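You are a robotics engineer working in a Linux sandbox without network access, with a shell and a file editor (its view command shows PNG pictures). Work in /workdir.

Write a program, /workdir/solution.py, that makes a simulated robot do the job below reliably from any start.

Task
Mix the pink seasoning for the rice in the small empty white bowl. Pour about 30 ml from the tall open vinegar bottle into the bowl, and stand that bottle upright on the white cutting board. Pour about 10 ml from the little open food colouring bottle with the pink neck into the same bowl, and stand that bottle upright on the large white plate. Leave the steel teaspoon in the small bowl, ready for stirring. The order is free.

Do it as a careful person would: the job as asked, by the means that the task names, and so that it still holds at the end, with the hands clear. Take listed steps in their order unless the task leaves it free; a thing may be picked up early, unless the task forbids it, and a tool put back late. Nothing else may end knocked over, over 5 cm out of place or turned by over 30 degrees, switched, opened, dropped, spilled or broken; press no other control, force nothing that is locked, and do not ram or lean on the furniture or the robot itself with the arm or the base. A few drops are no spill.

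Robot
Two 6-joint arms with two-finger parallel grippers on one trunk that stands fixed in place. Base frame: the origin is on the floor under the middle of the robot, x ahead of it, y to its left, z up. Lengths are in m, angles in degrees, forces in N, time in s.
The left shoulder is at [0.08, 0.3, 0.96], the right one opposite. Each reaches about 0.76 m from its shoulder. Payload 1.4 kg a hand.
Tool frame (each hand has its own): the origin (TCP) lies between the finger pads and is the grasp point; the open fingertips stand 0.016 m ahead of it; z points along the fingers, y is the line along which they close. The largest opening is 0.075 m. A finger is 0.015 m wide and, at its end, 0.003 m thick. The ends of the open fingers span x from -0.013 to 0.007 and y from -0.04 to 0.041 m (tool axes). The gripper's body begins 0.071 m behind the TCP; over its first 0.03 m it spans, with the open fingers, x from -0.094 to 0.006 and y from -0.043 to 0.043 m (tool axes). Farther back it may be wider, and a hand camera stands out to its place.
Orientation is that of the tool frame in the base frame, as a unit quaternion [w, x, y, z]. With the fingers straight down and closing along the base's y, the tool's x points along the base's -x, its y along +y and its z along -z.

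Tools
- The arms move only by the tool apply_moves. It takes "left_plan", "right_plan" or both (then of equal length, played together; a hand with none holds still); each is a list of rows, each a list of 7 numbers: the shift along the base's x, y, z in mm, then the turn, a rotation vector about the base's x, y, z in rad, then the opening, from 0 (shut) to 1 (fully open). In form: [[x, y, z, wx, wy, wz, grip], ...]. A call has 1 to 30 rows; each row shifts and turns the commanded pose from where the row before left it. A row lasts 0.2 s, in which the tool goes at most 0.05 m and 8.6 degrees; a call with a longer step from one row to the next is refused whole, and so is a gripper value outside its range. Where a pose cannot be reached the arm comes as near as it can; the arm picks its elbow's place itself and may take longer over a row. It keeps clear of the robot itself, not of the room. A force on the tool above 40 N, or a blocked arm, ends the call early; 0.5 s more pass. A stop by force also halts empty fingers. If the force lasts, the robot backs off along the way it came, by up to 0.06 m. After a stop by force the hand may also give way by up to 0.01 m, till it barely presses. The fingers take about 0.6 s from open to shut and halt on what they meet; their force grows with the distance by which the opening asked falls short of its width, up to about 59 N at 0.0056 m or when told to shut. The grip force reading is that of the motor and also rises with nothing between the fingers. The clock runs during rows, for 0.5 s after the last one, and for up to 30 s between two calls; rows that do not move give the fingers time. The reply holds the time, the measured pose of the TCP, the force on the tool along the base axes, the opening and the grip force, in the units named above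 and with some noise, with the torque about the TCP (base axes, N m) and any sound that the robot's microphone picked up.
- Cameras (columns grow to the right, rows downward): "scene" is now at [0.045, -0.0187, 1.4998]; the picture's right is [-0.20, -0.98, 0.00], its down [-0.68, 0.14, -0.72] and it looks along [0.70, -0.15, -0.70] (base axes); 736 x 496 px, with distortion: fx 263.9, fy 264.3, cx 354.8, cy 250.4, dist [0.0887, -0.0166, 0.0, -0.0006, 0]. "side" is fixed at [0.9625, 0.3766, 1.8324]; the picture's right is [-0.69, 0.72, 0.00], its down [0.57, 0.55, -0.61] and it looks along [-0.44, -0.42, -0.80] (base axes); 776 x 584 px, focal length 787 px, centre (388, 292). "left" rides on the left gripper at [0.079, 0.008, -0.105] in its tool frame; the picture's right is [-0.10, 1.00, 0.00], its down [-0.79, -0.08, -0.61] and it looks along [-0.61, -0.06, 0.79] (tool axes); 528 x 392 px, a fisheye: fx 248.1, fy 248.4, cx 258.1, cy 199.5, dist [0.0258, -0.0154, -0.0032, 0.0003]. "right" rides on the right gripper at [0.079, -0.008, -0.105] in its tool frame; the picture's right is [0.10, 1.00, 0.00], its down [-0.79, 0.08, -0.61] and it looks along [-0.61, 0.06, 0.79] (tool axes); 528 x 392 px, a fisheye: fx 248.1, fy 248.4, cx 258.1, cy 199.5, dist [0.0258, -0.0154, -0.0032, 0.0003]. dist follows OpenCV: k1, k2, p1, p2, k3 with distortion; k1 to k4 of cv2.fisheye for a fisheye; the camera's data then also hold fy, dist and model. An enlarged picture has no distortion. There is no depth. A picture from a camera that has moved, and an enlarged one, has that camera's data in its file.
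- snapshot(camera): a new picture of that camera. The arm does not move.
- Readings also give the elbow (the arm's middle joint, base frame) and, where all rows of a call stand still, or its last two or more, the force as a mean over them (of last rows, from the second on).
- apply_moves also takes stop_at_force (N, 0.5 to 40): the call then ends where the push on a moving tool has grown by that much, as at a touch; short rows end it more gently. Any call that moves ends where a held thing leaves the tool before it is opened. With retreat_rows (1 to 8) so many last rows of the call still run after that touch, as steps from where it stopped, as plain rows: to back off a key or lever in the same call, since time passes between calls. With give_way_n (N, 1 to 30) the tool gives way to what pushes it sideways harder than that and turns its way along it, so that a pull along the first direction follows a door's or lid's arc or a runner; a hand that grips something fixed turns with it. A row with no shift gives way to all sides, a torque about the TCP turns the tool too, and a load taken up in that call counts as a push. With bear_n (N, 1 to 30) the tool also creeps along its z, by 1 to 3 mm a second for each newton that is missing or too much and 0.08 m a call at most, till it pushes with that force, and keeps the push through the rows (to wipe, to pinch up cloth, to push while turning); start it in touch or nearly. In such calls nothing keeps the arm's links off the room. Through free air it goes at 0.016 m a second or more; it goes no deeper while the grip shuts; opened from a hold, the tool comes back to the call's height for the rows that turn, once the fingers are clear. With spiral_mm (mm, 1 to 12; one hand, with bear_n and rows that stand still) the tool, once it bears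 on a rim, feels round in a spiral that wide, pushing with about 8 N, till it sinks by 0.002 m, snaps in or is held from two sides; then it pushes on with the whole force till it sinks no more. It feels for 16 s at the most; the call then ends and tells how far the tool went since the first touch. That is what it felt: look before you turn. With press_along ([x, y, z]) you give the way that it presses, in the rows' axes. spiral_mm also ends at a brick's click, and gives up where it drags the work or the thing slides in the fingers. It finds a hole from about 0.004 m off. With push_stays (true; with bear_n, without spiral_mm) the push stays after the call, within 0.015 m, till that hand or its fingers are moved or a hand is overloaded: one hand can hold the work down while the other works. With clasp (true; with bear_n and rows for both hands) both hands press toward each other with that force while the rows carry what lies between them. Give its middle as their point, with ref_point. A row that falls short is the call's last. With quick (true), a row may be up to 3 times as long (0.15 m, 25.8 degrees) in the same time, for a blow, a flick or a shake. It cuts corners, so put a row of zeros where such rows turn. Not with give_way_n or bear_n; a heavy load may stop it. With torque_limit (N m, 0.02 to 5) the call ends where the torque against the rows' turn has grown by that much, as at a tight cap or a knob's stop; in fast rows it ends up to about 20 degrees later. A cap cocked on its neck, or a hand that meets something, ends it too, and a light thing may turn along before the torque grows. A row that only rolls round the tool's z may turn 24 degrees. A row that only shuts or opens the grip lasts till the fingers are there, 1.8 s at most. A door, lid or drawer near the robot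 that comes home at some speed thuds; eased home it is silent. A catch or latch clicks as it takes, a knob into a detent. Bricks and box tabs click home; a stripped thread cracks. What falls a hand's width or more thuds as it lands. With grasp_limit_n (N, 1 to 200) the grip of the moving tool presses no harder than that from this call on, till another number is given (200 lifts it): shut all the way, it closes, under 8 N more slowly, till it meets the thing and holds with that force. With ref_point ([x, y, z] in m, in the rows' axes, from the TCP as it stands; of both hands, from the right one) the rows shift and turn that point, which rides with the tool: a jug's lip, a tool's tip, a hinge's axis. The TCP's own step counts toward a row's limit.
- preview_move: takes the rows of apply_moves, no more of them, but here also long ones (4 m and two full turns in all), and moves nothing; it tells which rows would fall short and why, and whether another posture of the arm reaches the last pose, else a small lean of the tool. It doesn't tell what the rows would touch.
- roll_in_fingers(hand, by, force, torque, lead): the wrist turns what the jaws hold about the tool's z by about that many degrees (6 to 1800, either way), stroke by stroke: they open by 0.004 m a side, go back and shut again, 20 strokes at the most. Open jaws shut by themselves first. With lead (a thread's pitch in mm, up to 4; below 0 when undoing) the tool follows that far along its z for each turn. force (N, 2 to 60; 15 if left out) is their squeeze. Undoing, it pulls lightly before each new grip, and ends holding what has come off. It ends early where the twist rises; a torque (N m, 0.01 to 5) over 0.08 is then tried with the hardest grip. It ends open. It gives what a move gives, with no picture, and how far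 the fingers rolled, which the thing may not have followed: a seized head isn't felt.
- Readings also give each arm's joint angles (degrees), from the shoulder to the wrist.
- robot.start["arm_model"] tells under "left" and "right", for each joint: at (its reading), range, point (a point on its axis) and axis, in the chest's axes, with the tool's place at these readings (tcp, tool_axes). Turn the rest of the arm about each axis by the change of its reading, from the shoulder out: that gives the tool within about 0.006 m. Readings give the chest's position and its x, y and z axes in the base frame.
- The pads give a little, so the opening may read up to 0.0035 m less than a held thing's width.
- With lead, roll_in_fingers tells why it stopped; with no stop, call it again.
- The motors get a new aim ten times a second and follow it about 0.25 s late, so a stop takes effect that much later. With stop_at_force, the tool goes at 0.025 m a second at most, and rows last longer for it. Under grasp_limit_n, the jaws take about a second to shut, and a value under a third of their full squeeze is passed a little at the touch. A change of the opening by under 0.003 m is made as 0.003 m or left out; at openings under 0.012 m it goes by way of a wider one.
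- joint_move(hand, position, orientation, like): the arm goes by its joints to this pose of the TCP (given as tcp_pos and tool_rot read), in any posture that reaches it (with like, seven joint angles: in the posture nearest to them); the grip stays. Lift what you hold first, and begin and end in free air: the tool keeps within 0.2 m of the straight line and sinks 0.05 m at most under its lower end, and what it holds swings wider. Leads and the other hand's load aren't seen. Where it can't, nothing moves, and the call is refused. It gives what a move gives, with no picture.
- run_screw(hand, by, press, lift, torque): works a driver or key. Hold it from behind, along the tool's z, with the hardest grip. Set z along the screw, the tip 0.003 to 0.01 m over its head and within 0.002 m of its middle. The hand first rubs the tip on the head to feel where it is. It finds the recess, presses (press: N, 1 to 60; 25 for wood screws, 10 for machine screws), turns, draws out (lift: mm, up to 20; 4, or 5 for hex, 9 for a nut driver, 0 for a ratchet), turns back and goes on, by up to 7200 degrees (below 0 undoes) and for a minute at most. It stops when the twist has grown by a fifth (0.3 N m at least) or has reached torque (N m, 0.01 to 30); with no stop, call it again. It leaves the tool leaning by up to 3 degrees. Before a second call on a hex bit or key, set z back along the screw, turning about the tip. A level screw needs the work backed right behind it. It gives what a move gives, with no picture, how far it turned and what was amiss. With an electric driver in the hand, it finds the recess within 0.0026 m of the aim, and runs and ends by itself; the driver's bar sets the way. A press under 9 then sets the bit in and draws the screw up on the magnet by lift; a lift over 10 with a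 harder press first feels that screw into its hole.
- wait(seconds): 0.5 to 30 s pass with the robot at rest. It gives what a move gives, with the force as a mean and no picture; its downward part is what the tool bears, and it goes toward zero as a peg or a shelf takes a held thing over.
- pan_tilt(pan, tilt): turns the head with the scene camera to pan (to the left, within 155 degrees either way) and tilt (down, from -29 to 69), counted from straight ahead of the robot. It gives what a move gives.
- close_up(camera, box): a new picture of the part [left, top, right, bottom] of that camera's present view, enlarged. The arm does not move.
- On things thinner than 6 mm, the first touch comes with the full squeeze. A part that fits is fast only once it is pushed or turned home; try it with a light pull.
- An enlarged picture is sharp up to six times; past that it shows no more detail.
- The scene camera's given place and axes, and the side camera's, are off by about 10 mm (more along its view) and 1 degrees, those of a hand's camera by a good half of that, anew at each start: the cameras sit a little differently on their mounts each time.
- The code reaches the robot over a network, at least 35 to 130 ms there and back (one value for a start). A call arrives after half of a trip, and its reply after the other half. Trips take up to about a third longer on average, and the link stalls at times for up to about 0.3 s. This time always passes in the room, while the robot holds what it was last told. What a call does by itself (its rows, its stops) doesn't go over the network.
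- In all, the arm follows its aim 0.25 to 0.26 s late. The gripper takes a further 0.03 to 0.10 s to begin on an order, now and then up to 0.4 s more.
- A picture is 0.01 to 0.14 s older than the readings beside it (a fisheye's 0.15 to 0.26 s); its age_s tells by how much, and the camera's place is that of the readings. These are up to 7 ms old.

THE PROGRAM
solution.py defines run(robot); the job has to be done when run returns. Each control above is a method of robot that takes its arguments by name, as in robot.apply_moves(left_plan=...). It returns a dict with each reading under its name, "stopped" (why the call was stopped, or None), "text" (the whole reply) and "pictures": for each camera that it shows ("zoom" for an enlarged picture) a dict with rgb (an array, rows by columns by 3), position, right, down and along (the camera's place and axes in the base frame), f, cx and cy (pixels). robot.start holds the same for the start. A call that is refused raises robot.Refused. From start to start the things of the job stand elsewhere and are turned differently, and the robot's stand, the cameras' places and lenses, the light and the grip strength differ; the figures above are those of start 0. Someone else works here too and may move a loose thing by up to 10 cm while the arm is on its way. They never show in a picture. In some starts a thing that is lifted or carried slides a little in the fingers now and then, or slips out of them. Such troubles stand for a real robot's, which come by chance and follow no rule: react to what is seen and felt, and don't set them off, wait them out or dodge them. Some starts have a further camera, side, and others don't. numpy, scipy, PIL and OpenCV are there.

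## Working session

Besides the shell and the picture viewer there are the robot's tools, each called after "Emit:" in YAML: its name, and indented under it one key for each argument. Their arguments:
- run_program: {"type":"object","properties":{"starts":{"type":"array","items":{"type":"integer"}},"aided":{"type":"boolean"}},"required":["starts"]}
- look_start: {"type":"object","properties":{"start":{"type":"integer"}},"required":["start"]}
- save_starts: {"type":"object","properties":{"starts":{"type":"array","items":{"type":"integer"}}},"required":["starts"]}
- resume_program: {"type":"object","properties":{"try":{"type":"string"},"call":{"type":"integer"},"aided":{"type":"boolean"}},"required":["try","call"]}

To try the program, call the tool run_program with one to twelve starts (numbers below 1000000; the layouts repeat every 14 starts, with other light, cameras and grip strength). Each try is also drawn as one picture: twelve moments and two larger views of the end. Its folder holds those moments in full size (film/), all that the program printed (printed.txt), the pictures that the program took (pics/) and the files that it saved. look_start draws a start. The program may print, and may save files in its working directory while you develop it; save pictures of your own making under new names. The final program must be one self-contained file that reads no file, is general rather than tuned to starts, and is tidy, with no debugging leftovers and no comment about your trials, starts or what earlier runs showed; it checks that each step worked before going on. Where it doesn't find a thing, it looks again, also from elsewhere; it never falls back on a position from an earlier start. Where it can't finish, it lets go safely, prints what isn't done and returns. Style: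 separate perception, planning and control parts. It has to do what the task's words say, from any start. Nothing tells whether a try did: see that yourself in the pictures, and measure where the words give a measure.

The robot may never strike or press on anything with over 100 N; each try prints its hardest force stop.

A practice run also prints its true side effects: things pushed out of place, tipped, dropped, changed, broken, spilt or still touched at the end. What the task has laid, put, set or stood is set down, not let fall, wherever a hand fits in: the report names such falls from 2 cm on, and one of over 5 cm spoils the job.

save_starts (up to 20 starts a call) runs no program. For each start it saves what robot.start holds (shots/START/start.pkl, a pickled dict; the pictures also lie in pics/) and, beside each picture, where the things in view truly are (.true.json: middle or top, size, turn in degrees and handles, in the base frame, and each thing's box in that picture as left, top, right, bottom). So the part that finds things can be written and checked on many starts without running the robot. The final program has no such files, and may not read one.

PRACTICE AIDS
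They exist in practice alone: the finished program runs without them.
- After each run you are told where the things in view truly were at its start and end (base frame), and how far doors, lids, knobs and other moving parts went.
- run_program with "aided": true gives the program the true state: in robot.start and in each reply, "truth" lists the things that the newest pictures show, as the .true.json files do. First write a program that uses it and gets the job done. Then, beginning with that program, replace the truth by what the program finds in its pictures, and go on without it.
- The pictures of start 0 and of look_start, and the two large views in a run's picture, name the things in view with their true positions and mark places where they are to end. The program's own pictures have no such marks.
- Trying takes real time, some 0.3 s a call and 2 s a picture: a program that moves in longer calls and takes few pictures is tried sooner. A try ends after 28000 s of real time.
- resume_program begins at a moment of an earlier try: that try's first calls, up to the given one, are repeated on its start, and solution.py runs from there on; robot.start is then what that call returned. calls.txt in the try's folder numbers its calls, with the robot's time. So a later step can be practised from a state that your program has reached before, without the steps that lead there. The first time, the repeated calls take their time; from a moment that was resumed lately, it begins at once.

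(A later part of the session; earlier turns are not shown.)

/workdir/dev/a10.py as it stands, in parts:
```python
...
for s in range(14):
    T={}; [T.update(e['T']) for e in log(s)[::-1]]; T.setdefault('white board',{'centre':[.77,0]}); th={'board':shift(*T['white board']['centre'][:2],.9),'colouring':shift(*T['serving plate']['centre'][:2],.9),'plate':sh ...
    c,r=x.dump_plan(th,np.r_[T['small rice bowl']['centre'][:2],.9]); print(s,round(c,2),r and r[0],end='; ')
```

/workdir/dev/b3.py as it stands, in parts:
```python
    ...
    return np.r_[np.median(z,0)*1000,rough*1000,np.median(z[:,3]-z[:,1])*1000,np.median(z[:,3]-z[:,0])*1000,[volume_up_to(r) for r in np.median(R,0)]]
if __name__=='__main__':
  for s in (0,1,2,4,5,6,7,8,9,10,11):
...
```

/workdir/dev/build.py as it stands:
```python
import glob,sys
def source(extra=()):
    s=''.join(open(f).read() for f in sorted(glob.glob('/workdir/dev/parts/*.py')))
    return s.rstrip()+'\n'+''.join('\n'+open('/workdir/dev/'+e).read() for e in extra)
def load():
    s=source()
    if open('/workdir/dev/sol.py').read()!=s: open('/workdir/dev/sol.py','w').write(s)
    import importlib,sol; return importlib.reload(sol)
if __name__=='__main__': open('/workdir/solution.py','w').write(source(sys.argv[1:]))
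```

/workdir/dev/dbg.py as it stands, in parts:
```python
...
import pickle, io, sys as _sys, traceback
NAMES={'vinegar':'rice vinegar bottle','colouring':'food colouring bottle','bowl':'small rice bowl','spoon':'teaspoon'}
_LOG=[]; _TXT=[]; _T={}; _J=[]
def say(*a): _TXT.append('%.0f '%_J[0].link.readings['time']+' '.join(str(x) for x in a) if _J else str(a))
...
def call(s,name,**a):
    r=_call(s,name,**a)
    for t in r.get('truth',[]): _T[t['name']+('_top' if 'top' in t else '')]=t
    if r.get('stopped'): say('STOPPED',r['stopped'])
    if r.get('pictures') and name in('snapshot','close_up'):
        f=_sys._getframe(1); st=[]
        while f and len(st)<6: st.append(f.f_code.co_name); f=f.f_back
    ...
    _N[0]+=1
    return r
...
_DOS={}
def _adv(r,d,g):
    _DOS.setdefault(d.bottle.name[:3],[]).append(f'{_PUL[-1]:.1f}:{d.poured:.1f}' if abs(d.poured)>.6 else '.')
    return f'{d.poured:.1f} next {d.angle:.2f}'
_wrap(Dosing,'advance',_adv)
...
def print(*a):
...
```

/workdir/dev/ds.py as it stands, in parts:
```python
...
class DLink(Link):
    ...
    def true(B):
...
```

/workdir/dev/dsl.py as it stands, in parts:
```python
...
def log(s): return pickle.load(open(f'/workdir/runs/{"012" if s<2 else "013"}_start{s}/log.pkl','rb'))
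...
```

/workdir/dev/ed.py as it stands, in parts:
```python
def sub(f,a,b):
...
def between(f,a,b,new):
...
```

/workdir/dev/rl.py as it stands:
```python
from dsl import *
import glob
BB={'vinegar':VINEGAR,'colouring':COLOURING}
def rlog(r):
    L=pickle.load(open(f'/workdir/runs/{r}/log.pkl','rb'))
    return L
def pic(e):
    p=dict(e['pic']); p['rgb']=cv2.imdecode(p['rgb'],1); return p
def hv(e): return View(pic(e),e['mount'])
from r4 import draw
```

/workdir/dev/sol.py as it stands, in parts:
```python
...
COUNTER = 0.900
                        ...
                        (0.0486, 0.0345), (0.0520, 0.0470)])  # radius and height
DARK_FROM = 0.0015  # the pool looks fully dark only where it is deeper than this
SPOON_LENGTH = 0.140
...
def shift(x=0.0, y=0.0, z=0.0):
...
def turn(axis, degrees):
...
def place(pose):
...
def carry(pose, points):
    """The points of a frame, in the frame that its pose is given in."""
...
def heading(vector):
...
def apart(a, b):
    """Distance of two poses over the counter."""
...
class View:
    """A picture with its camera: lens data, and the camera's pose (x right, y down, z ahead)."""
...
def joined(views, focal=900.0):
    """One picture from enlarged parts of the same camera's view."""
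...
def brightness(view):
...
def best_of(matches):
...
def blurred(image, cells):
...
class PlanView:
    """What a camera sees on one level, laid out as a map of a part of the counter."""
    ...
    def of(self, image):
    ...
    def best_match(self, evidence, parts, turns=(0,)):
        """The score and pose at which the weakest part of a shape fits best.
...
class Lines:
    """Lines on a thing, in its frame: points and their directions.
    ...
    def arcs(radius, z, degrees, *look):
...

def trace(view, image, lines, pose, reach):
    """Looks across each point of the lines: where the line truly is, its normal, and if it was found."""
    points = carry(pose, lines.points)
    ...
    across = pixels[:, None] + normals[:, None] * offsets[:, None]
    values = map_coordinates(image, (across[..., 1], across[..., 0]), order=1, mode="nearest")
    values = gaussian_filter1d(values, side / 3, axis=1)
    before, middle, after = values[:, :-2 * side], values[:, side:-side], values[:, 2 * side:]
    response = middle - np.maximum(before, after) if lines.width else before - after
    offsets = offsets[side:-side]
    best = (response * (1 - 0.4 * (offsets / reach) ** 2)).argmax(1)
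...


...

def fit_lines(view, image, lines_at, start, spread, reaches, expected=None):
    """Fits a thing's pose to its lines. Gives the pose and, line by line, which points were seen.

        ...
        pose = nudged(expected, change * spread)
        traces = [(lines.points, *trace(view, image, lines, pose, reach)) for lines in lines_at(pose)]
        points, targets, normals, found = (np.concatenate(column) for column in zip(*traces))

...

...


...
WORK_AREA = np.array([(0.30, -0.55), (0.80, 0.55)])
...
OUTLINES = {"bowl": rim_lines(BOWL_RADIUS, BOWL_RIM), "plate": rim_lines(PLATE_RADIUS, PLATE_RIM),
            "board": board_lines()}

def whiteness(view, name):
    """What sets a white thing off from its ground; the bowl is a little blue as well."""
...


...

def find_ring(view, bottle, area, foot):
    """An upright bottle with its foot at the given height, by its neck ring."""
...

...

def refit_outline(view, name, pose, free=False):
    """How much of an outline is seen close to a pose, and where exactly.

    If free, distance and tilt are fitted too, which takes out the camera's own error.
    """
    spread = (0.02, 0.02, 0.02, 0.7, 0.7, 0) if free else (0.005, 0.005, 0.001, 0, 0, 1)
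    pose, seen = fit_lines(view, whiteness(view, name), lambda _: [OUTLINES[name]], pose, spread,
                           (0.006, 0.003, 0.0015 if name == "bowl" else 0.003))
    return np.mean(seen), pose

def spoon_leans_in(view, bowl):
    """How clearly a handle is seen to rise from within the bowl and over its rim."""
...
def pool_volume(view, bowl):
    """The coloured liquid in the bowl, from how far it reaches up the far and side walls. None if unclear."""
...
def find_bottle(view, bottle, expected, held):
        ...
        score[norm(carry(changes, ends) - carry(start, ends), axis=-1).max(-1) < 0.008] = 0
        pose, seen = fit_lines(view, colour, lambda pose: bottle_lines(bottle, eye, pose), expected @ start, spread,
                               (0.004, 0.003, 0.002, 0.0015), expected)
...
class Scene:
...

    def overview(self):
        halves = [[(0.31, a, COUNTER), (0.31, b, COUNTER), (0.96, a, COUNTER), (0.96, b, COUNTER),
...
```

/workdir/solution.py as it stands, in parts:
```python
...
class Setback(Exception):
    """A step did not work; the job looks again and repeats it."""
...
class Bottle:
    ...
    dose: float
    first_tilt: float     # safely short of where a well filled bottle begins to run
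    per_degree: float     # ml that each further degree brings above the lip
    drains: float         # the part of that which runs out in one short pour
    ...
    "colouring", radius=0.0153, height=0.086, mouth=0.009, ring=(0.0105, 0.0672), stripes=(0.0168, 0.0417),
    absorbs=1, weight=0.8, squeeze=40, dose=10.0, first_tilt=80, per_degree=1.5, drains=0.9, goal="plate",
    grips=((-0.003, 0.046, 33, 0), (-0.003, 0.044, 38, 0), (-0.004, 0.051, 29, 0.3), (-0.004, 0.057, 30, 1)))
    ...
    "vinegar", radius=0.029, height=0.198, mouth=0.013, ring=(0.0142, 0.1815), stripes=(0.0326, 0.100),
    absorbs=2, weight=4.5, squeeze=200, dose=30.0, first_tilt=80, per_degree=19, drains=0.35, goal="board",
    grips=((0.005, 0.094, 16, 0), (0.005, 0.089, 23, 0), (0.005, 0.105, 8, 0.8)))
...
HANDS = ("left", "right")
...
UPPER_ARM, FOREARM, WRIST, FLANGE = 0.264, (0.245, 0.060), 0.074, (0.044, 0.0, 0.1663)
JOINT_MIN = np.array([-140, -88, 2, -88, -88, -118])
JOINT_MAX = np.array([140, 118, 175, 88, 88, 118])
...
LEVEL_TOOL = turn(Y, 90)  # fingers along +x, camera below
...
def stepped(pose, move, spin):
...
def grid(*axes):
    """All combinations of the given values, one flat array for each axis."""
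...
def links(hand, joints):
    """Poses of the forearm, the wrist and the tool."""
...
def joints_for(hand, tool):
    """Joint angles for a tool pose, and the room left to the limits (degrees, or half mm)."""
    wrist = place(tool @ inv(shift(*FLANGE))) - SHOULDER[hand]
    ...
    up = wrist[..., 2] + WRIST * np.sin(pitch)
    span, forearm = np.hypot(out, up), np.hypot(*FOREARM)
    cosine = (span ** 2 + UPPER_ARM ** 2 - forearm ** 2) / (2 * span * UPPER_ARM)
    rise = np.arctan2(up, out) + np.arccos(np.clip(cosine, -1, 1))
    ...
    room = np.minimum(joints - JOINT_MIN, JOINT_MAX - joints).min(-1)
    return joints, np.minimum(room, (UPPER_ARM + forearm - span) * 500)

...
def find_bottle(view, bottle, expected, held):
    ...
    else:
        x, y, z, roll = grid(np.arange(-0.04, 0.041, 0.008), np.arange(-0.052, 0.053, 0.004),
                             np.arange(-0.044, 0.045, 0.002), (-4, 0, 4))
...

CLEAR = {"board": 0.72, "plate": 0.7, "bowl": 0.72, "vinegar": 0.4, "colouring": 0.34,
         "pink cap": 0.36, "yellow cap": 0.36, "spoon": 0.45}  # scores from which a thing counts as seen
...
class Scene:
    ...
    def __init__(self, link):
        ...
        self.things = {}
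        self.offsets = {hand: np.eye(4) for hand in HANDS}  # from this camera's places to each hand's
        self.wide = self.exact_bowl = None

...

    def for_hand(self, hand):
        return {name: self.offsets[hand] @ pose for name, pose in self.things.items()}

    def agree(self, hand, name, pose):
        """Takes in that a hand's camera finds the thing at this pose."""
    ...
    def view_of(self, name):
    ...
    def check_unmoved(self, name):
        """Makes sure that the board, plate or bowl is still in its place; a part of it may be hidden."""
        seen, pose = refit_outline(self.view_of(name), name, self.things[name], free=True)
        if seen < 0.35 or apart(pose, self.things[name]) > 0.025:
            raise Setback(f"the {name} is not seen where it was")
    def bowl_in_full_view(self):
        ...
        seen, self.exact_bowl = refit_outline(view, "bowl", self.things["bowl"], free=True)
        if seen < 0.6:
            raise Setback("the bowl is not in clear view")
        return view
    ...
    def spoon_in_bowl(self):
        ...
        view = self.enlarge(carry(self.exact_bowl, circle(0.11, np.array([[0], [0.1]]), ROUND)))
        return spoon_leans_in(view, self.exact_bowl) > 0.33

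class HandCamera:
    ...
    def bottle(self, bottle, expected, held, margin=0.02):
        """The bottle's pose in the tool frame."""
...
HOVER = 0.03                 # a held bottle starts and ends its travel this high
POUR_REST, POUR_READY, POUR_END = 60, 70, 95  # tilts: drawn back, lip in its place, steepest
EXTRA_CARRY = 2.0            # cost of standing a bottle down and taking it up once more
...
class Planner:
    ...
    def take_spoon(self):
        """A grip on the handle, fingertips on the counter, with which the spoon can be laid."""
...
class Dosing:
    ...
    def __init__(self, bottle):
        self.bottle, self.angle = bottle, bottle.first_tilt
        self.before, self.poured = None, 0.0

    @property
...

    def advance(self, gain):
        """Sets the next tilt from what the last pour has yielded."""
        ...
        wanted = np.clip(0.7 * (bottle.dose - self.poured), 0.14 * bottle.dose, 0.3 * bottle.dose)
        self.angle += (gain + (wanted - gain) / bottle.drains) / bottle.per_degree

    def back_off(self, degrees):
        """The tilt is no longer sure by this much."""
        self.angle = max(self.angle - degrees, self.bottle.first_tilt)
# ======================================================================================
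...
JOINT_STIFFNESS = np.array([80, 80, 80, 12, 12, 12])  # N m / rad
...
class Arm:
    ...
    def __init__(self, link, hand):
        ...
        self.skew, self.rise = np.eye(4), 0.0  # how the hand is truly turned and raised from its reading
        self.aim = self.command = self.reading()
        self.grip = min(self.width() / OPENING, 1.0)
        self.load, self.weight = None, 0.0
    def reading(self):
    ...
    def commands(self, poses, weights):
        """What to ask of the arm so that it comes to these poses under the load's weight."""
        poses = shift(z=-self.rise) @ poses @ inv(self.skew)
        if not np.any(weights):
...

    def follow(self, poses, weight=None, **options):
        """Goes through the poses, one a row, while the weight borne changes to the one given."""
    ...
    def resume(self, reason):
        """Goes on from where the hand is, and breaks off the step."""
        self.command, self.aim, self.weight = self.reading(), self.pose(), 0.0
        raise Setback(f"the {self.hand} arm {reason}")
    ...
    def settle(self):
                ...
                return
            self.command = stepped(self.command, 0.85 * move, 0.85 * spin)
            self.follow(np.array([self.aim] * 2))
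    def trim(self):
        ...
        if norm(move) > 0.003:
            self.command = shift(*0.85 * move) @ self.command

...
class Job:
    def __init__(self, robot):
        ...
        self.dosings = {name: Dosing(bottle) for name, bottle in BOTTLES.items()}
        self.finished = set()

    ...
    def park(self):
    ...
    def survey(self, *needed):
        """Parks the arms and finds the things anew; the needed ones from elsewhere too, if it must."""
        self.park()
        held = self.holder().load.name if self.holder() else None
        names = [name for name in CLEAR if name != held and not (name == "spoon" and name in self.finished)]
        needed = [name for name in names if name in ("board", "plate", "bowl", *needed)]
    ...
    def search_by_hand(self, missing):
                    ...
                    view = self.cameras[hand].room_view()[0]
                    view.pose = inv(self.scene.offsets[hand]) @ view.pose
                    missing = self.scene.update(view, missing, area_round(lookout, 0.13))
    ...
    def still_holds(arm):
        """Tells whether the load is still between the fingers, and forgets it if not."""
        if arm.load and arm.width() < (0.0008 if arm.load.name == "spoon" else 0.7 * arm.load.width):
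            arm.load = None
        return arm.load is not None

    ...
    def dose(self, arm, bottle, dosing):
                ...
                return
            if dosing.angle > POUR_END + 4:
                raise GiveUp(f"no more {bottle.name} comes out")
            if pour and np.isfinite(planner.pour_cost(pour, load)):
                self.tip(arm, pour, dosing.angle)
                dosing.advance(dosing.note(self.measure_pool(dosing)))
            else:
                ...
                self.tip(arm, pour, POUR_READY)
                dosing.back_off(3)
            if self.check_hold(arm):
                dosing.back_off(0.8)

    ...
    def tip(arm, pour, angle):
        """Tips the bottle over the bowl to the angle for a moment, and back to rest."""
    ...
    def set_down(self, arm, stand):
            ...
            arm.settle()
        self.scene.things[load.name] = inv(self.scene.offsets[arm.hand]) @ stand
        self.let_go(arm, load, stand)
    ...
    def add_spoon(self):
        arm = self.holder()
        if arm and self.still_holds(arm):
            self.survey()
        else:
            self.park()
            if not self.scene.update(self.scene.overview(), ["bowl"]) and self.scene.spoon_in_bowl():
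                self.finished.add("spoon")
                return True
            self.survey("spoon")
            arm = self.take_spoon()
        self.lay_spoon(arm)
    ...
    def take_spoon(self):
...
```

```bash
cd /workdir/dev; cat > e3.py <<'E'
from ed import *
sub('h','DARK_FROM =','BOWL_BENDS = ((0.0539, 0.0385, (0.28, 0.5)), (0.0422, 0.016, (0.56, 1.3)))  # outside: radius, height, slopes\nDARK_FROM =')
sub('v','''def trace(view, image, lines, pose, reach):
    """Looks across each point of the lines: where the line truly is, its normal, and if it was found."""''','''def trace(view, images, lines, pose, reach):
    """Looks across each point of the lines: where the line truly is, its normal, and if it was found.

    At each point the image counts in which the line is clearest.
    """''')
sub('v','''    values = map_coordinates(image, (across[..., 1], across[..., 0]), order=1, mode="nearest")
    values = gaussian_filter1d(values, side / 3, axis=1)
    before, middle, after = values[:, :-2 * side], values[:, side:-side], values[:, 2 * side:]
    response = middle - np.maximum(before, after) if lines.width else before - after
''','''    values = [map_coordinates(image, (across[..., 1], across[..., 0]), order=1, mode="nearest") for image in images]
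    values = gaussian_filter1d(values, side / 3)
    before, middle, after = values[..., :-2 * side], values[..., side:-side], values[..., 2 * side:]
    response = (middle - np.maximum(before, after) if lines.width else before - after).max(0)
''')
sub('v','def fit_lines(view, image,','def fit_lines(view, images,')
sub('v','trace(view, image, lines, pose, reach)) for','trace(view, images, lines, pose, reach)) for')
sub('v','fit_lines(view, colour, lambda','fit_lines(view, [colour], lambda')
between('v','def whiteness(','def find_ring','''def outline(name, eye, pose):
    """The edge of the board, plate or bowl; of the bowl also its body, as far as it stands out below the rim."""
    eye, lines = carry(inv(pose), eye[None])[0], [OUTLINES[name]]
    for radius, z, slopes in BOWL_BENDS if name == "bowl" else ():
        limits = np.arccos(np.clip((radius + np.multiply(slopes, eye[2] - z)) / norm(eye[:2]), -1, 1))
        arc = np.degrees(np.linspace(*limits, 8))
        lines.append(Lines.arcs(radius, z, heading(eye) + np.r_[arc, -arc]))
    return lines


def whiteness(view, name):
    """Images that set a white thing off from its ground; the bowl is a little blue as well."""
    light, blue = brightness(view), np.log((view.rgb[..., 2] + 10) / (view.rgb[..., 0] + 10))
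    return [light, light + 2 * blue] if name == "bowl" else [light]


def fit_outline(view, name, pose, spread, reaches):
    """How much of an outline is seen close to a pose, and where exactly."""
    pose, seen = fit_lines(view, whiteness(view, name), lambda pose: outline(name, place(view.pose), pose),
                           pose, spread, reaches)
    return np.concatenate(seen).mean(), pose


def on_counter(view, name, pose):
    """The pose on the counter that lies on the same line of sight."""
    height = OUTLINES[name].points[0, 2]
    eye, sight = place(view.pose), place(pose @ shift(z=height)) - place(view.pose)
    middle = eye + sight * (COUNTER + height - eye[2]) / sight[2]
    return shift(*middle[:2], COUNTER) @ turn(Z, heading(pose[:3, 0]))


def find_outline(view, name, area):
    """The board, plate or bowl, by its outline. The camera's distance is not taken for exact."""
    lines, lights = OUTLINES[name], whiteness(view, name)
    size, height = norm(lines.points[0, :2]), lines.points[0, 2]
    fits = []
    for nearer in (-0.018, 0.0, 0.018, 0.036):
        plan = PlanView(view, COUNTER + height + nearer, area, size + 0.05, 0.001 + size / 45)
        inward = np.cross([0, 0, 1], lines.directions) * 1.5 * plan.cell
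        for light in lights:
            relief = blurred(plan.of(light), 0.8) - blurred(plan.of(light), 3)
            pose = plan.best_match(np.tanh(relief / 0.025), [(lines.points + inward, lines.points - inward)],
                                   np.arange(-90, 90, 2.5) if name == "board" else (0,))[1]
            fits.append(fit_outline(view, name, shift(z=nearer) @ pose, (0.03, 0.03, 0.02, 0, 0, 10),
                                    (4 * plan.cell, 0.006, 0.004 if name == "bowl" else 0.006)))
    seen, pose = best_of(fits)
    return seen, on_counter(view, name, pose)


''')
between('v','def refit_outline(','def spoon_leans_in','''def refit_outline(view, name, pose, free=False):
    """Follows an outline from a known pose. If free, distance and tilt are fitted too,
    which takes out the camera's own error."""
    spread = (0.02, 0.02, 0.02, 0.7, 0.7, 0) if free else (0.005, 0.005, 0.001, 0, 0, 1)
    return fit_outline(view, name, pose, spread, (0.006, 0.003, 0.0015 if name == "bowl" else 0.003))


''')
E
python3 e3.py; cat > b9.py <<'E'
from rl import *
import json,re
def truth(s):
    T=json.load(open(f'../shots/{s%14}/pics/000_scene.true.json')); T=T if isinstance(T,list) else T['things']
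    o={}
    for t in T:
        for k,n in (('bowl','small rice bowl'),('plate','serving plate'),('board','board')):
            if t['name'].endswith(n): o[k]=np.array(t.get('centre') or t.get('top'))[:2]
    return o
def gain(v,g):
    if g!=1: v.rgb=np.clip(v.rgb*g,0,255)
    return v
if __name__=='__main__':
  for run,s in [('020',s) for s in range(20,32)]+[('019',2),('019',5)]:
    L=rlog(f'{run}_start{s}'); k=[i for i,e in enumerate(L) if 'overview' in e['stack']][:2]; T=truth(s)
    for g in ((1,1.05) if s in(20,24,2) else (1,)):
        v=gain(joined([View(pic(L[i])) for i in k]),g); out=f'{s} {g}'; t=time.time()
        for n in('bowl','plate','board'):
            sc,p=find_outline(v,n,WORK_AREA+[(0,0),(.1*(n=='board'),0)]); sf,pf=refit_outline(v,n,p,True); sf,pf=refit_outline(v,n,pf,True)
            out+=f' | {n} {sc:.2f} {((place(p)[:2]-T[n])*1000).round(0)} free {sf:.2f} z {(pf[2,3]-.9)*1000:.0f} {((place(pf)[:2]-T[n])*1000).round(0)}'
        print(re.sub(' +',' ',out.replace('.]',']').replace('. ',' ')),'%.1fs'%(time.time()-t))
E
python3 b9.py
```

```text
20 1 | bowl 0.96 [8 4] free 0.98 z 15 [-5 6] | plate 1.00 [9 9] free 0.99 z 3 [7 7] | board 0.99 [13 5] free 0.99 z 7 [4 5] 1.9s
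20 1.05 | bowl 0.91 [8 4] free 0.98 z 15 [-5 6] | plate 1.00 [9 9] free 0.98 z 4 [7 7] | board 0.94 [12 5] free 0.99 z 7 [3 4] 1.9s
21 1 | bowl 0.97 [-6 -9] free 0.98 z 20 [-25 -4] | plate 1.00 [-13 -4] free 1.00 z 7 [-18 -7] | board 0.97 [-4 -7] free 0.98 z 9 [-16 -6] 1.9s
22 1 | bowl 0.98 [14 -1] free 0.99 z 12 [ 4 -0] | plate 0.99 [12 -0] free 0.99 z -2 [14 1] | board 0.96 [19 -0] free 0.99 z 5 [13 -1] 2.0s
23 1 | bowl 0.97 [ 2 17] free 0.98 z 2 [ 1 18] | plate 1.00 [ 2 17] free 1.00 z -6 [ 7 20] | board 0.92 [ 2 24] free 0.96 z -7 [10 24] 1.8s
24 1 | bowl 0.72 [-16 -14] free 0.75 z 10 [-28 -13] | plate 1.00 [-19 -14] free 1.00 z -1 [-18 -14] | board 0.91 [-30 -17] free 0.91 z -5 [-24 -16] 1.9s
24 1.05 | bowl 0.71 [-16 -14] free 0.73 z 11 [-29 -13] | plate 1.00 [-19 -14] free 1.00 z -0 [-19 -14] | board 0.91 [-30 -17] free 0.91 z -4 [-24 -16] 1.9s
25 1 | bowl 0.95 [ -2 -13] free 0.96 z 15 [-16 -14] | plate 0.99 [ -1 -10] free 0.99 z 3 [ -3 -12] | board 0.94 [ -7 -15] free 0.95 z 4 [-12 -16] 1.9s
26 1 | bowl 0.98 [ 53 -10] free 0.98 z 40 [ 9 -7] | plate 1.00 [43 4] free 1.00 z 26 [21 -6] | board 0.92 [ 71 -11] free 0.53 z 14 [56 -3] 2.0s
27 1 | bowl 0.97 [12 3] free 0.98 z 7 [6 4] | plate 0.99 [11 2] free 1.00 z -4 [15 4] | board 1.00 [14 4] free 1.00 z -0 [14 4] 2.0s
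28 1 | bowl 0.97 [22 -3] free 0.98 z 9 [15 -2] | plate 0.99 [22 -3] free 1.00 z -3 [26 -2] | board 0.99 [28 -2] free 1.00 z 3 [24 -2] 1.9s
29 1 | bowl 0.98 [-9 6] free 0.98 z -12 [2 4] | plate 1.00 [-0 -4] free 1.00 z -21 [14 4] | board 0.83 [-19 3] free 0.93 z -23 [6 0] 1.9s
30 1 | bowl 0.97 [-2 -0] free 0.98 z 18 [-19 -0] | plate 0.99 [-4 3] free 0.99 z 4 [-7 1] | board 0.97 [-1 -2] free 0.99 z 7 [-10 -2] 1.9s
31 1 | bowl 0.97 [8 1] free 0.99 z -3 [10 -0] | plate 1.00 [10 -8] free 1.00 z -17 [21 -1] | board 0.91 [-1 -3] free 0.98 z -16 [15 -4] 2.0s
2 1 | bowl 0.97 [5 9] free 0.99 z 15 [-8 10] | plate 1.00 [ 7 14] free 1.00 z 6 [ 2 11] | board 0.91 [ 9 11] free 0.97 z 8 [-0 10] 1.9s
2 1.05 | bowl 0.89 [5 9] free 0.90 z 16 [-9 10] | plate 0.99 [ 7 14] free 1.00 z 7 [ 1 11] | board 0.82 [ 8 11] free 0.94 z 8 [-5 10] 1.8s
5 1 | bowl 0.98 [6 7] free 0.98 z 13 [-6 7] | plate 1.00 [ 5 10] free 1.00 z 3 [2 9] | board 0.94 [9 9] free 0.96 z 5 [2 9] 1.7s
```

```bash
cd /workdir/dev; cat > b10.py <<'E'
from rl import *
for run,s in [('020',s) for s in (20,21,22,23,25,27,28,29,30,31)]+[('019',s) for s in (0,1,2,8,9,10)]:
    L=rlog(f'{run}_start{s}'); b=next(e['bowl'] for e in L if 'bowl' in e); ex=None; S_=[];D=[];V=[];F=[]
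    for e in L:
        if 'bowl_in_full_view' in e['stack']:
            sc,ex=refit_outline(View(pic(e)),'bowl',on_counter(View(pic(e)),'bowl',b),True); F.append((sc,ex[2,3]*1000-900))
        elif 'pool' in e['stack'] and ex is not None:
            v=View(pic(e)); sc,p=refit_outline(v,'bowl',ex); S_.append(sc); D.append(apart(p,ex)*1000); n=pool_volume(v,p)
            V.append((np.nan if n is None else n, e.get('res') if e.get('res') is not None else np.nan))
    V=np.array(V); F=np.array(F); ok=V[:,0]>1
    print(s,'full %.2f z %.1f..%.1f'%(F[:,0].min(),F[:,1].min(),F[:,1].max()),'seen min %.2f shift max %.1f'%(min(S_),max(D)),'None',np.isnan(V[:,0]).sum(),'last',V[-1].round(1),'mid',V[np.nanargmin(abs(V[:,0]-10))].round(1), 'maxdiff %.1f'%np.nanmax(abs(V[:,0]-V[:,1])))
E
python3 b10.py
```

```text
20 full 0.97 z 12.7..12.9 seen min 0.70 shift max 0.7 None 0 last [38.5 37.7] mid [9.5 9.5] maxdiff 0.9
21 full 0.96 z 18.4..18.6 seen min 0.85 shift max 0.4 None 0 last [38.7 38.2] mid [9.8 9.7] maxdiff 0.6
22 full 0.98 z 10.3..10.5 seen min 0.84 shift max 0.7 None 0 last [39.5 39.5] mid [10.1 10.2] maxdiff 0.5
23 full 0.98 z 0.5..0.6 seen min 0.85 shift max 0.4 None 0 last [36.8 37.1] mid [9.6 9.6] maxdiff 0.6
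25 full 0.96 z 12.9..13.1 seen min 0.73 shift max 0.7 None 0 last [39.6 39.6] mid [10. 10.] maxdiff 0.3
27 full 0.97 z 5.4..5.4 seen min 0.73 shift max 0.9 None 0 last [38.5 38.6] mid [9.9 9.9] maxdiff 0.2
28 full 0.97 z 6.9..7.1 seen min 0.73 shift max 1.0 None 0 last [40.2 40.8] mid [9.6 9.6] maxdiff 0.5
29 full 0.97 z -13.5..-13.1 seen min 0.84 shift max 0.7 None 0 last [38.8 39.2] mid [10. 10.] maxdiff 0.4
30 full 0.97 z 16.4..16.6 seen min 0.81 shift max 0.5 None 0 last [36. 36.] mid [9.4 9.4] maxdiff 0.2
31 full 0.98 z -3.9..-3.9 seen min 0.88 shift max 0.2 None 0 last [41.7 41.3] mid [10. 10.] maxdiff 0.4
0 full 0.98 z -2.2..-1.9 seen min 0.82 shift max 0.3 None 0 last [46.4 43.6] mid [10.   9.2] maxdiff 4.3
1 full 0.98 z 14.0..14.1 seen min 0.83 shift max 0.6 None 0 last [45.1 42.4] mid [10.   9.4] maxdiff 3.7
2 full 0.97 z 13.8..14.2 seen min 0.74 shift max 4.0 None 0 last [61.4 58.1] mid [10.   9.5] maxdiff 3.8
8 full 0.98 z 24.5..24.6 seen min 0.75 shift max 0.7 None 0 last [42.6 45.9] mid [10.   9.3] maxdiff 4.4
9 full 0.99 z 1.7..1.8 seen min 0.75 shift max 0.6 None 0 last [45.4 41.8] mid [10.7 10.3] maxdiff 4.3
10 full 0.98 z 10.1..10.8 seen min 0.83 shift max 0.9 None 0 last [50.1 47.6] mid [10.   9.3] maxdiff 4.2
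```

```bash
cd /workdir/dev; cat > e4.py <<'E'
from ed import *
sub('h','''    first_tilt: float     # safely short of where a well filled bottle begins to run
''','')
sub('h','first_tilt=80, per_degree=1.5, drains=0.9','per_degree=1.5, drains=0.9')
sub('h','first_tilt=80, per_degree=19, drains=0.35','per_degree=22, drains=0.31')
sub('g','''    span, forearm = np.hypot(out, up), np.hypot(*FOREARM)
''','''    forearm = np.hypot(*FOREARM)
    spare = UPPER_ARM + forearm - np.hypot(out, up)
    out, up = np.array([out, up]) * (1 + np.minimum(spare - 0.002, 0) / np.hypot(out, up))
    span = np.hypot(out, up)
''')
sub('g','np.minimum(room, (UPPER_ARM + forearm - span) * 500)','np.minimum(room, spare * 500)')
sub('g','"""Joint angles for a tool pose, and the room left to the limits (degrees, or half mm)."""','"""Joint angles for a tool pose, or for the nearest within reach, and the room left (degrees, or 2 mm)."""')
# arm
sub('c','''        self.aim = self.command = self.reading()
''','''        self.bias = np.zeros((2, 3))           # shift and turn that make up for friction
        self.aim = self.command = self.reading()
''')
between('c','        poses = shift(z=-self.rise) @ poses','    def follow(','''        poses = np.array([stepped(pose, *self.bias) for pose in shift(z=-self.rise) @ poses @ inv(self.skew)])
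        joints = joints_for(self.hand, poses)[0]
        moved = links(self.hand, joints[:, None] + 0.01 * np.eye(7, 6))[2]
        levers = (moved[:, :6, 2, 3] - moved[:, 6:, 2, 3]) / np.radians(0.01)
        return links(self.hand, joints + np.degrees(levers * weights[:, None] / JOINT_STIFFNESS))[2]

''')
sub('c','self.command, self.aim, self.weight = self.reading(), self.pose(), 0.0','self.command, self.aim, self.bias = self.reading(), self.pose(), np.zeros((2, 3))')
sub('c','self.command = stepped(self.command, 0.85 * move, 0.85 * spin)','self.bias -= 0.85 * np.array([move, spin])')
sub('c','self.command = shift(*0.85 * move) @ self.command','self.bias[0] -= 0.85 * move')
sub('j','''            arm.load = None
        return arm.load is not None''','''            arm.load, arm.weight = None, 0.0
        return arm.load is not None''')
# scene
sub('v','"bowl": 0.72','"bowl": 0.6')
sub('v','''        seen, pose = refit_outline(self.view_of(name), name, self.things[name], free=True)
        if seen < 0.35 or apart(pose, self.things[name]) > 0.025:''','''        view = self.view_of(name)
        seen, pose = refit_outline(view, name, self.things[name], free=True)
        if seen < 0.35 or apart(on_counter(view, name, pose), self.things[name]) > 0.012:''')
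sub('v','''        if seen < 0.6:
            raise Setback("the bowl is not in clear view")''','''        if seen < CLEAR["bowl"]:
            raise Setback("the bowl is not in clear view")''')
sub('v','''        self.offsets = {hand: np.eye(4) for hand in HANDS}  # from this camera's places to each hand's
''','''        self.offsets = {}  # from this camera's places to each hand's
''')
between('v','    def for_hand(self','    def agree(','''    def offset(self, hand):
        """A hand that has not looked for itself yet goes by what the other has found."""
        return self.offsets.get(hand, next(iter(self.offsets.values()), np.eye(4)))

    def for_hand(self, hand):
        return {name: self.offset(hand) @ pose for name, pose in self.things.items()}

''')
sub('j','inv(self.scene.offsets[hand])','inv(self.scene.offset(hand))')
sub('j','inv(self.scene.offsets[arm.hand])','inv(self.scene.offset(arm.hand))')
sub('v','self.exact_bowl) > 0.33','self.exact_bowl) > 0.43')
sub('v','grid(np.arange(-0.04, 0.041, 0.008), np.arange(-0.052, 0.053, 0.004),','grid(np.arange(-0.056, 0.057, 0.008), np.arange(-0.06, 0.061, 0.004),')
# dosing
sub('p','POUR_REST, POUR_READY, POUR_END = 60, 70, 95  # tilts: drawn back, lip in its place, steepest','''POUR_REST, POUR_READY = 60, 70  # tilts of a bottle: drawn back, and with the lip in its place
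POUR_FIRST, POUR_END = 82, 95   # tilts between which a part-filled bottle begins to run''')
sub('p','''        self.bottle, self.angle = bottle, bottle.first_tilt
        self.before, self.poured = None, 0.0
''','''        self.bottle, self.before, self.poured = bottle, None, 0.0
        self.angles = dict.fromkeys(HANDS, POUR_FIRST)  # the hands do not feel a tilt alike
''')
sub('p','def advance(self, gain):','def advance(self, hand, gain):')
sub('p','self.angle += (gain','self.angles[hand] += (gain')
sub('p','def back_off(self, degrees):','def back_off(self, hand, degrees):')
sub('p','self.angle = max(self.angle - degrees, self.bottle.first_tilt)','self.angles[hand] = max(self.angles[hand] - degrees, POUR_FIRST)')
sub('j','dosing.angle > POUR_END + 4','dosing.angles[arm.hand] > POUR_END + 5')
sub('j','self.tip(arm, pour, dosing.angle)','self.tip(arm, pour, dosing.angles[arm.hand])')
sub('j','dosing.advance(dosing','dosing.advance(arm.hand, dosing')
sub('j','dosing.back_off(3)','dosing.back_off(arm.hand, 3.5)')
sub('j','dosing.back_off(0.8)','dosing.back_off(arm.hand, 0.7)')
# spoon
between('j','''        else:
            self.park()
            if not self.scene.update''','''            arm = self.take_spoon()''','''        else:
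            self.survey()
            if self.spoon_laid and self.scene.spoon_in_bowl():
                self.finished.add("spoon")
                return True
            self.survey("spoon")
''')
sub('j','''        if arm and self.still_holds(arm):
            self.survey()
        else:
            self.survey()
            if self.spoon_laid''','''        self.survey()
        if not (arm and self.still_holds(arm)):
            if self.spoon_laid''')
sub('j','self.finished = set()','self.finished, self.spoon_laid = set(), False')
sub('j','''        arm.load = None
        self.scene.things.pop("spoon", None)''','''        arm.load, self.spoon_laid = None, True
        self.scene.things.pop("spoon", None)''')
sub('j','names = [name for name in CLEAR if name != held and not (name == "spoon" and name in self.finished)]','names = [name for name in CLEAR if name != held]')
sub('dbg.py','def _adv(r,d,g):','def _adv(r,d,h,g):')
sub('dbg.py','{d.angle:.2f}','{d.angles[h]:.2f}')
sub('dbg.py',"    if r.get('stopped')","    if 'out of reach' in r.get('text',''): say('REACH',r['text'].split('out of reach')[1][:130].replace(chr(10),' '))\n    if r.get('stopped')")
E
python3 e4.py; python3 build.py dbg.py; cat > b11.py <<'E'
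from rl import *
rng=np.random.default_rng(0); q=rng.uniform(JOINT_MIN*.6,JOINT_MAX*.6,(1000,6)); q[:,2]=rng.uniform(26,150,1000);q[:,1]=rng.uniform(0,60,1000)
T=links('left',q)[2]; j,room=joints_for('left',T); print(np.abs(links('left',j)[2]-T).max((1,2)).round(4).max())
p=shift(.9,0,1.1)@LEVEL_TOOL; j,r=joints_for('left',p); print(j,r,place(links('left',j)[2]))
p=shift(.3025,.3,.8868)@turn(Y,180); j,r=joints_for('left',p); print(j,r,place(links('left',j)[2]))
E
python3 b11.py; grep -n "def add_spoon" -A16 /workdir/solution.py
```

```text
0.0
[-24.004  69.111  23.854  -2.965  24.004   0.   ] -76.51343441127634 [0.764 0.061 1.057]
[  0.      7.132 118.719  54.149   0.     -0.   ] 33.85067163183458 [0.302 0.3   0.887]
1695:    def add_spoon(self):
1696-        arm = self.holder()
1697-        self.survey()
1698-        if not (arm and self.still_holds(arm)):
1699-            if self.spoon_laid and self.scene.spoon_in_bowl():
1700-                self.finished.add("spoon")
1701-                return True
1702-            self.survey("spoon")
1703-            arm = self.take_spoon()
1704-        self.lay_spoon(arm)
1705-        return False
1706-
1707-    def take_spoon(self):
1708-        options = [(*self.planner(arm).take_spoon(), arm) for arm in self.arms.values()]
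1709-        cost, load, arm = min(options, key=lambda option: option[0])
1710-        if not np.isfinite(cost):
1711-            raise Setback("no grip on the spoon can be reached")
```

```bash
cd /workdir/dev; python3 - <<'E'
from ed import *
sub('j','self.scene.things.pop("spoon", None)','self.scene.things["spoon"] = inv(self.scene.offset(arm.hand)) @ pose')
E
python3 build.py dbg.py
```

```text
(no output)
```

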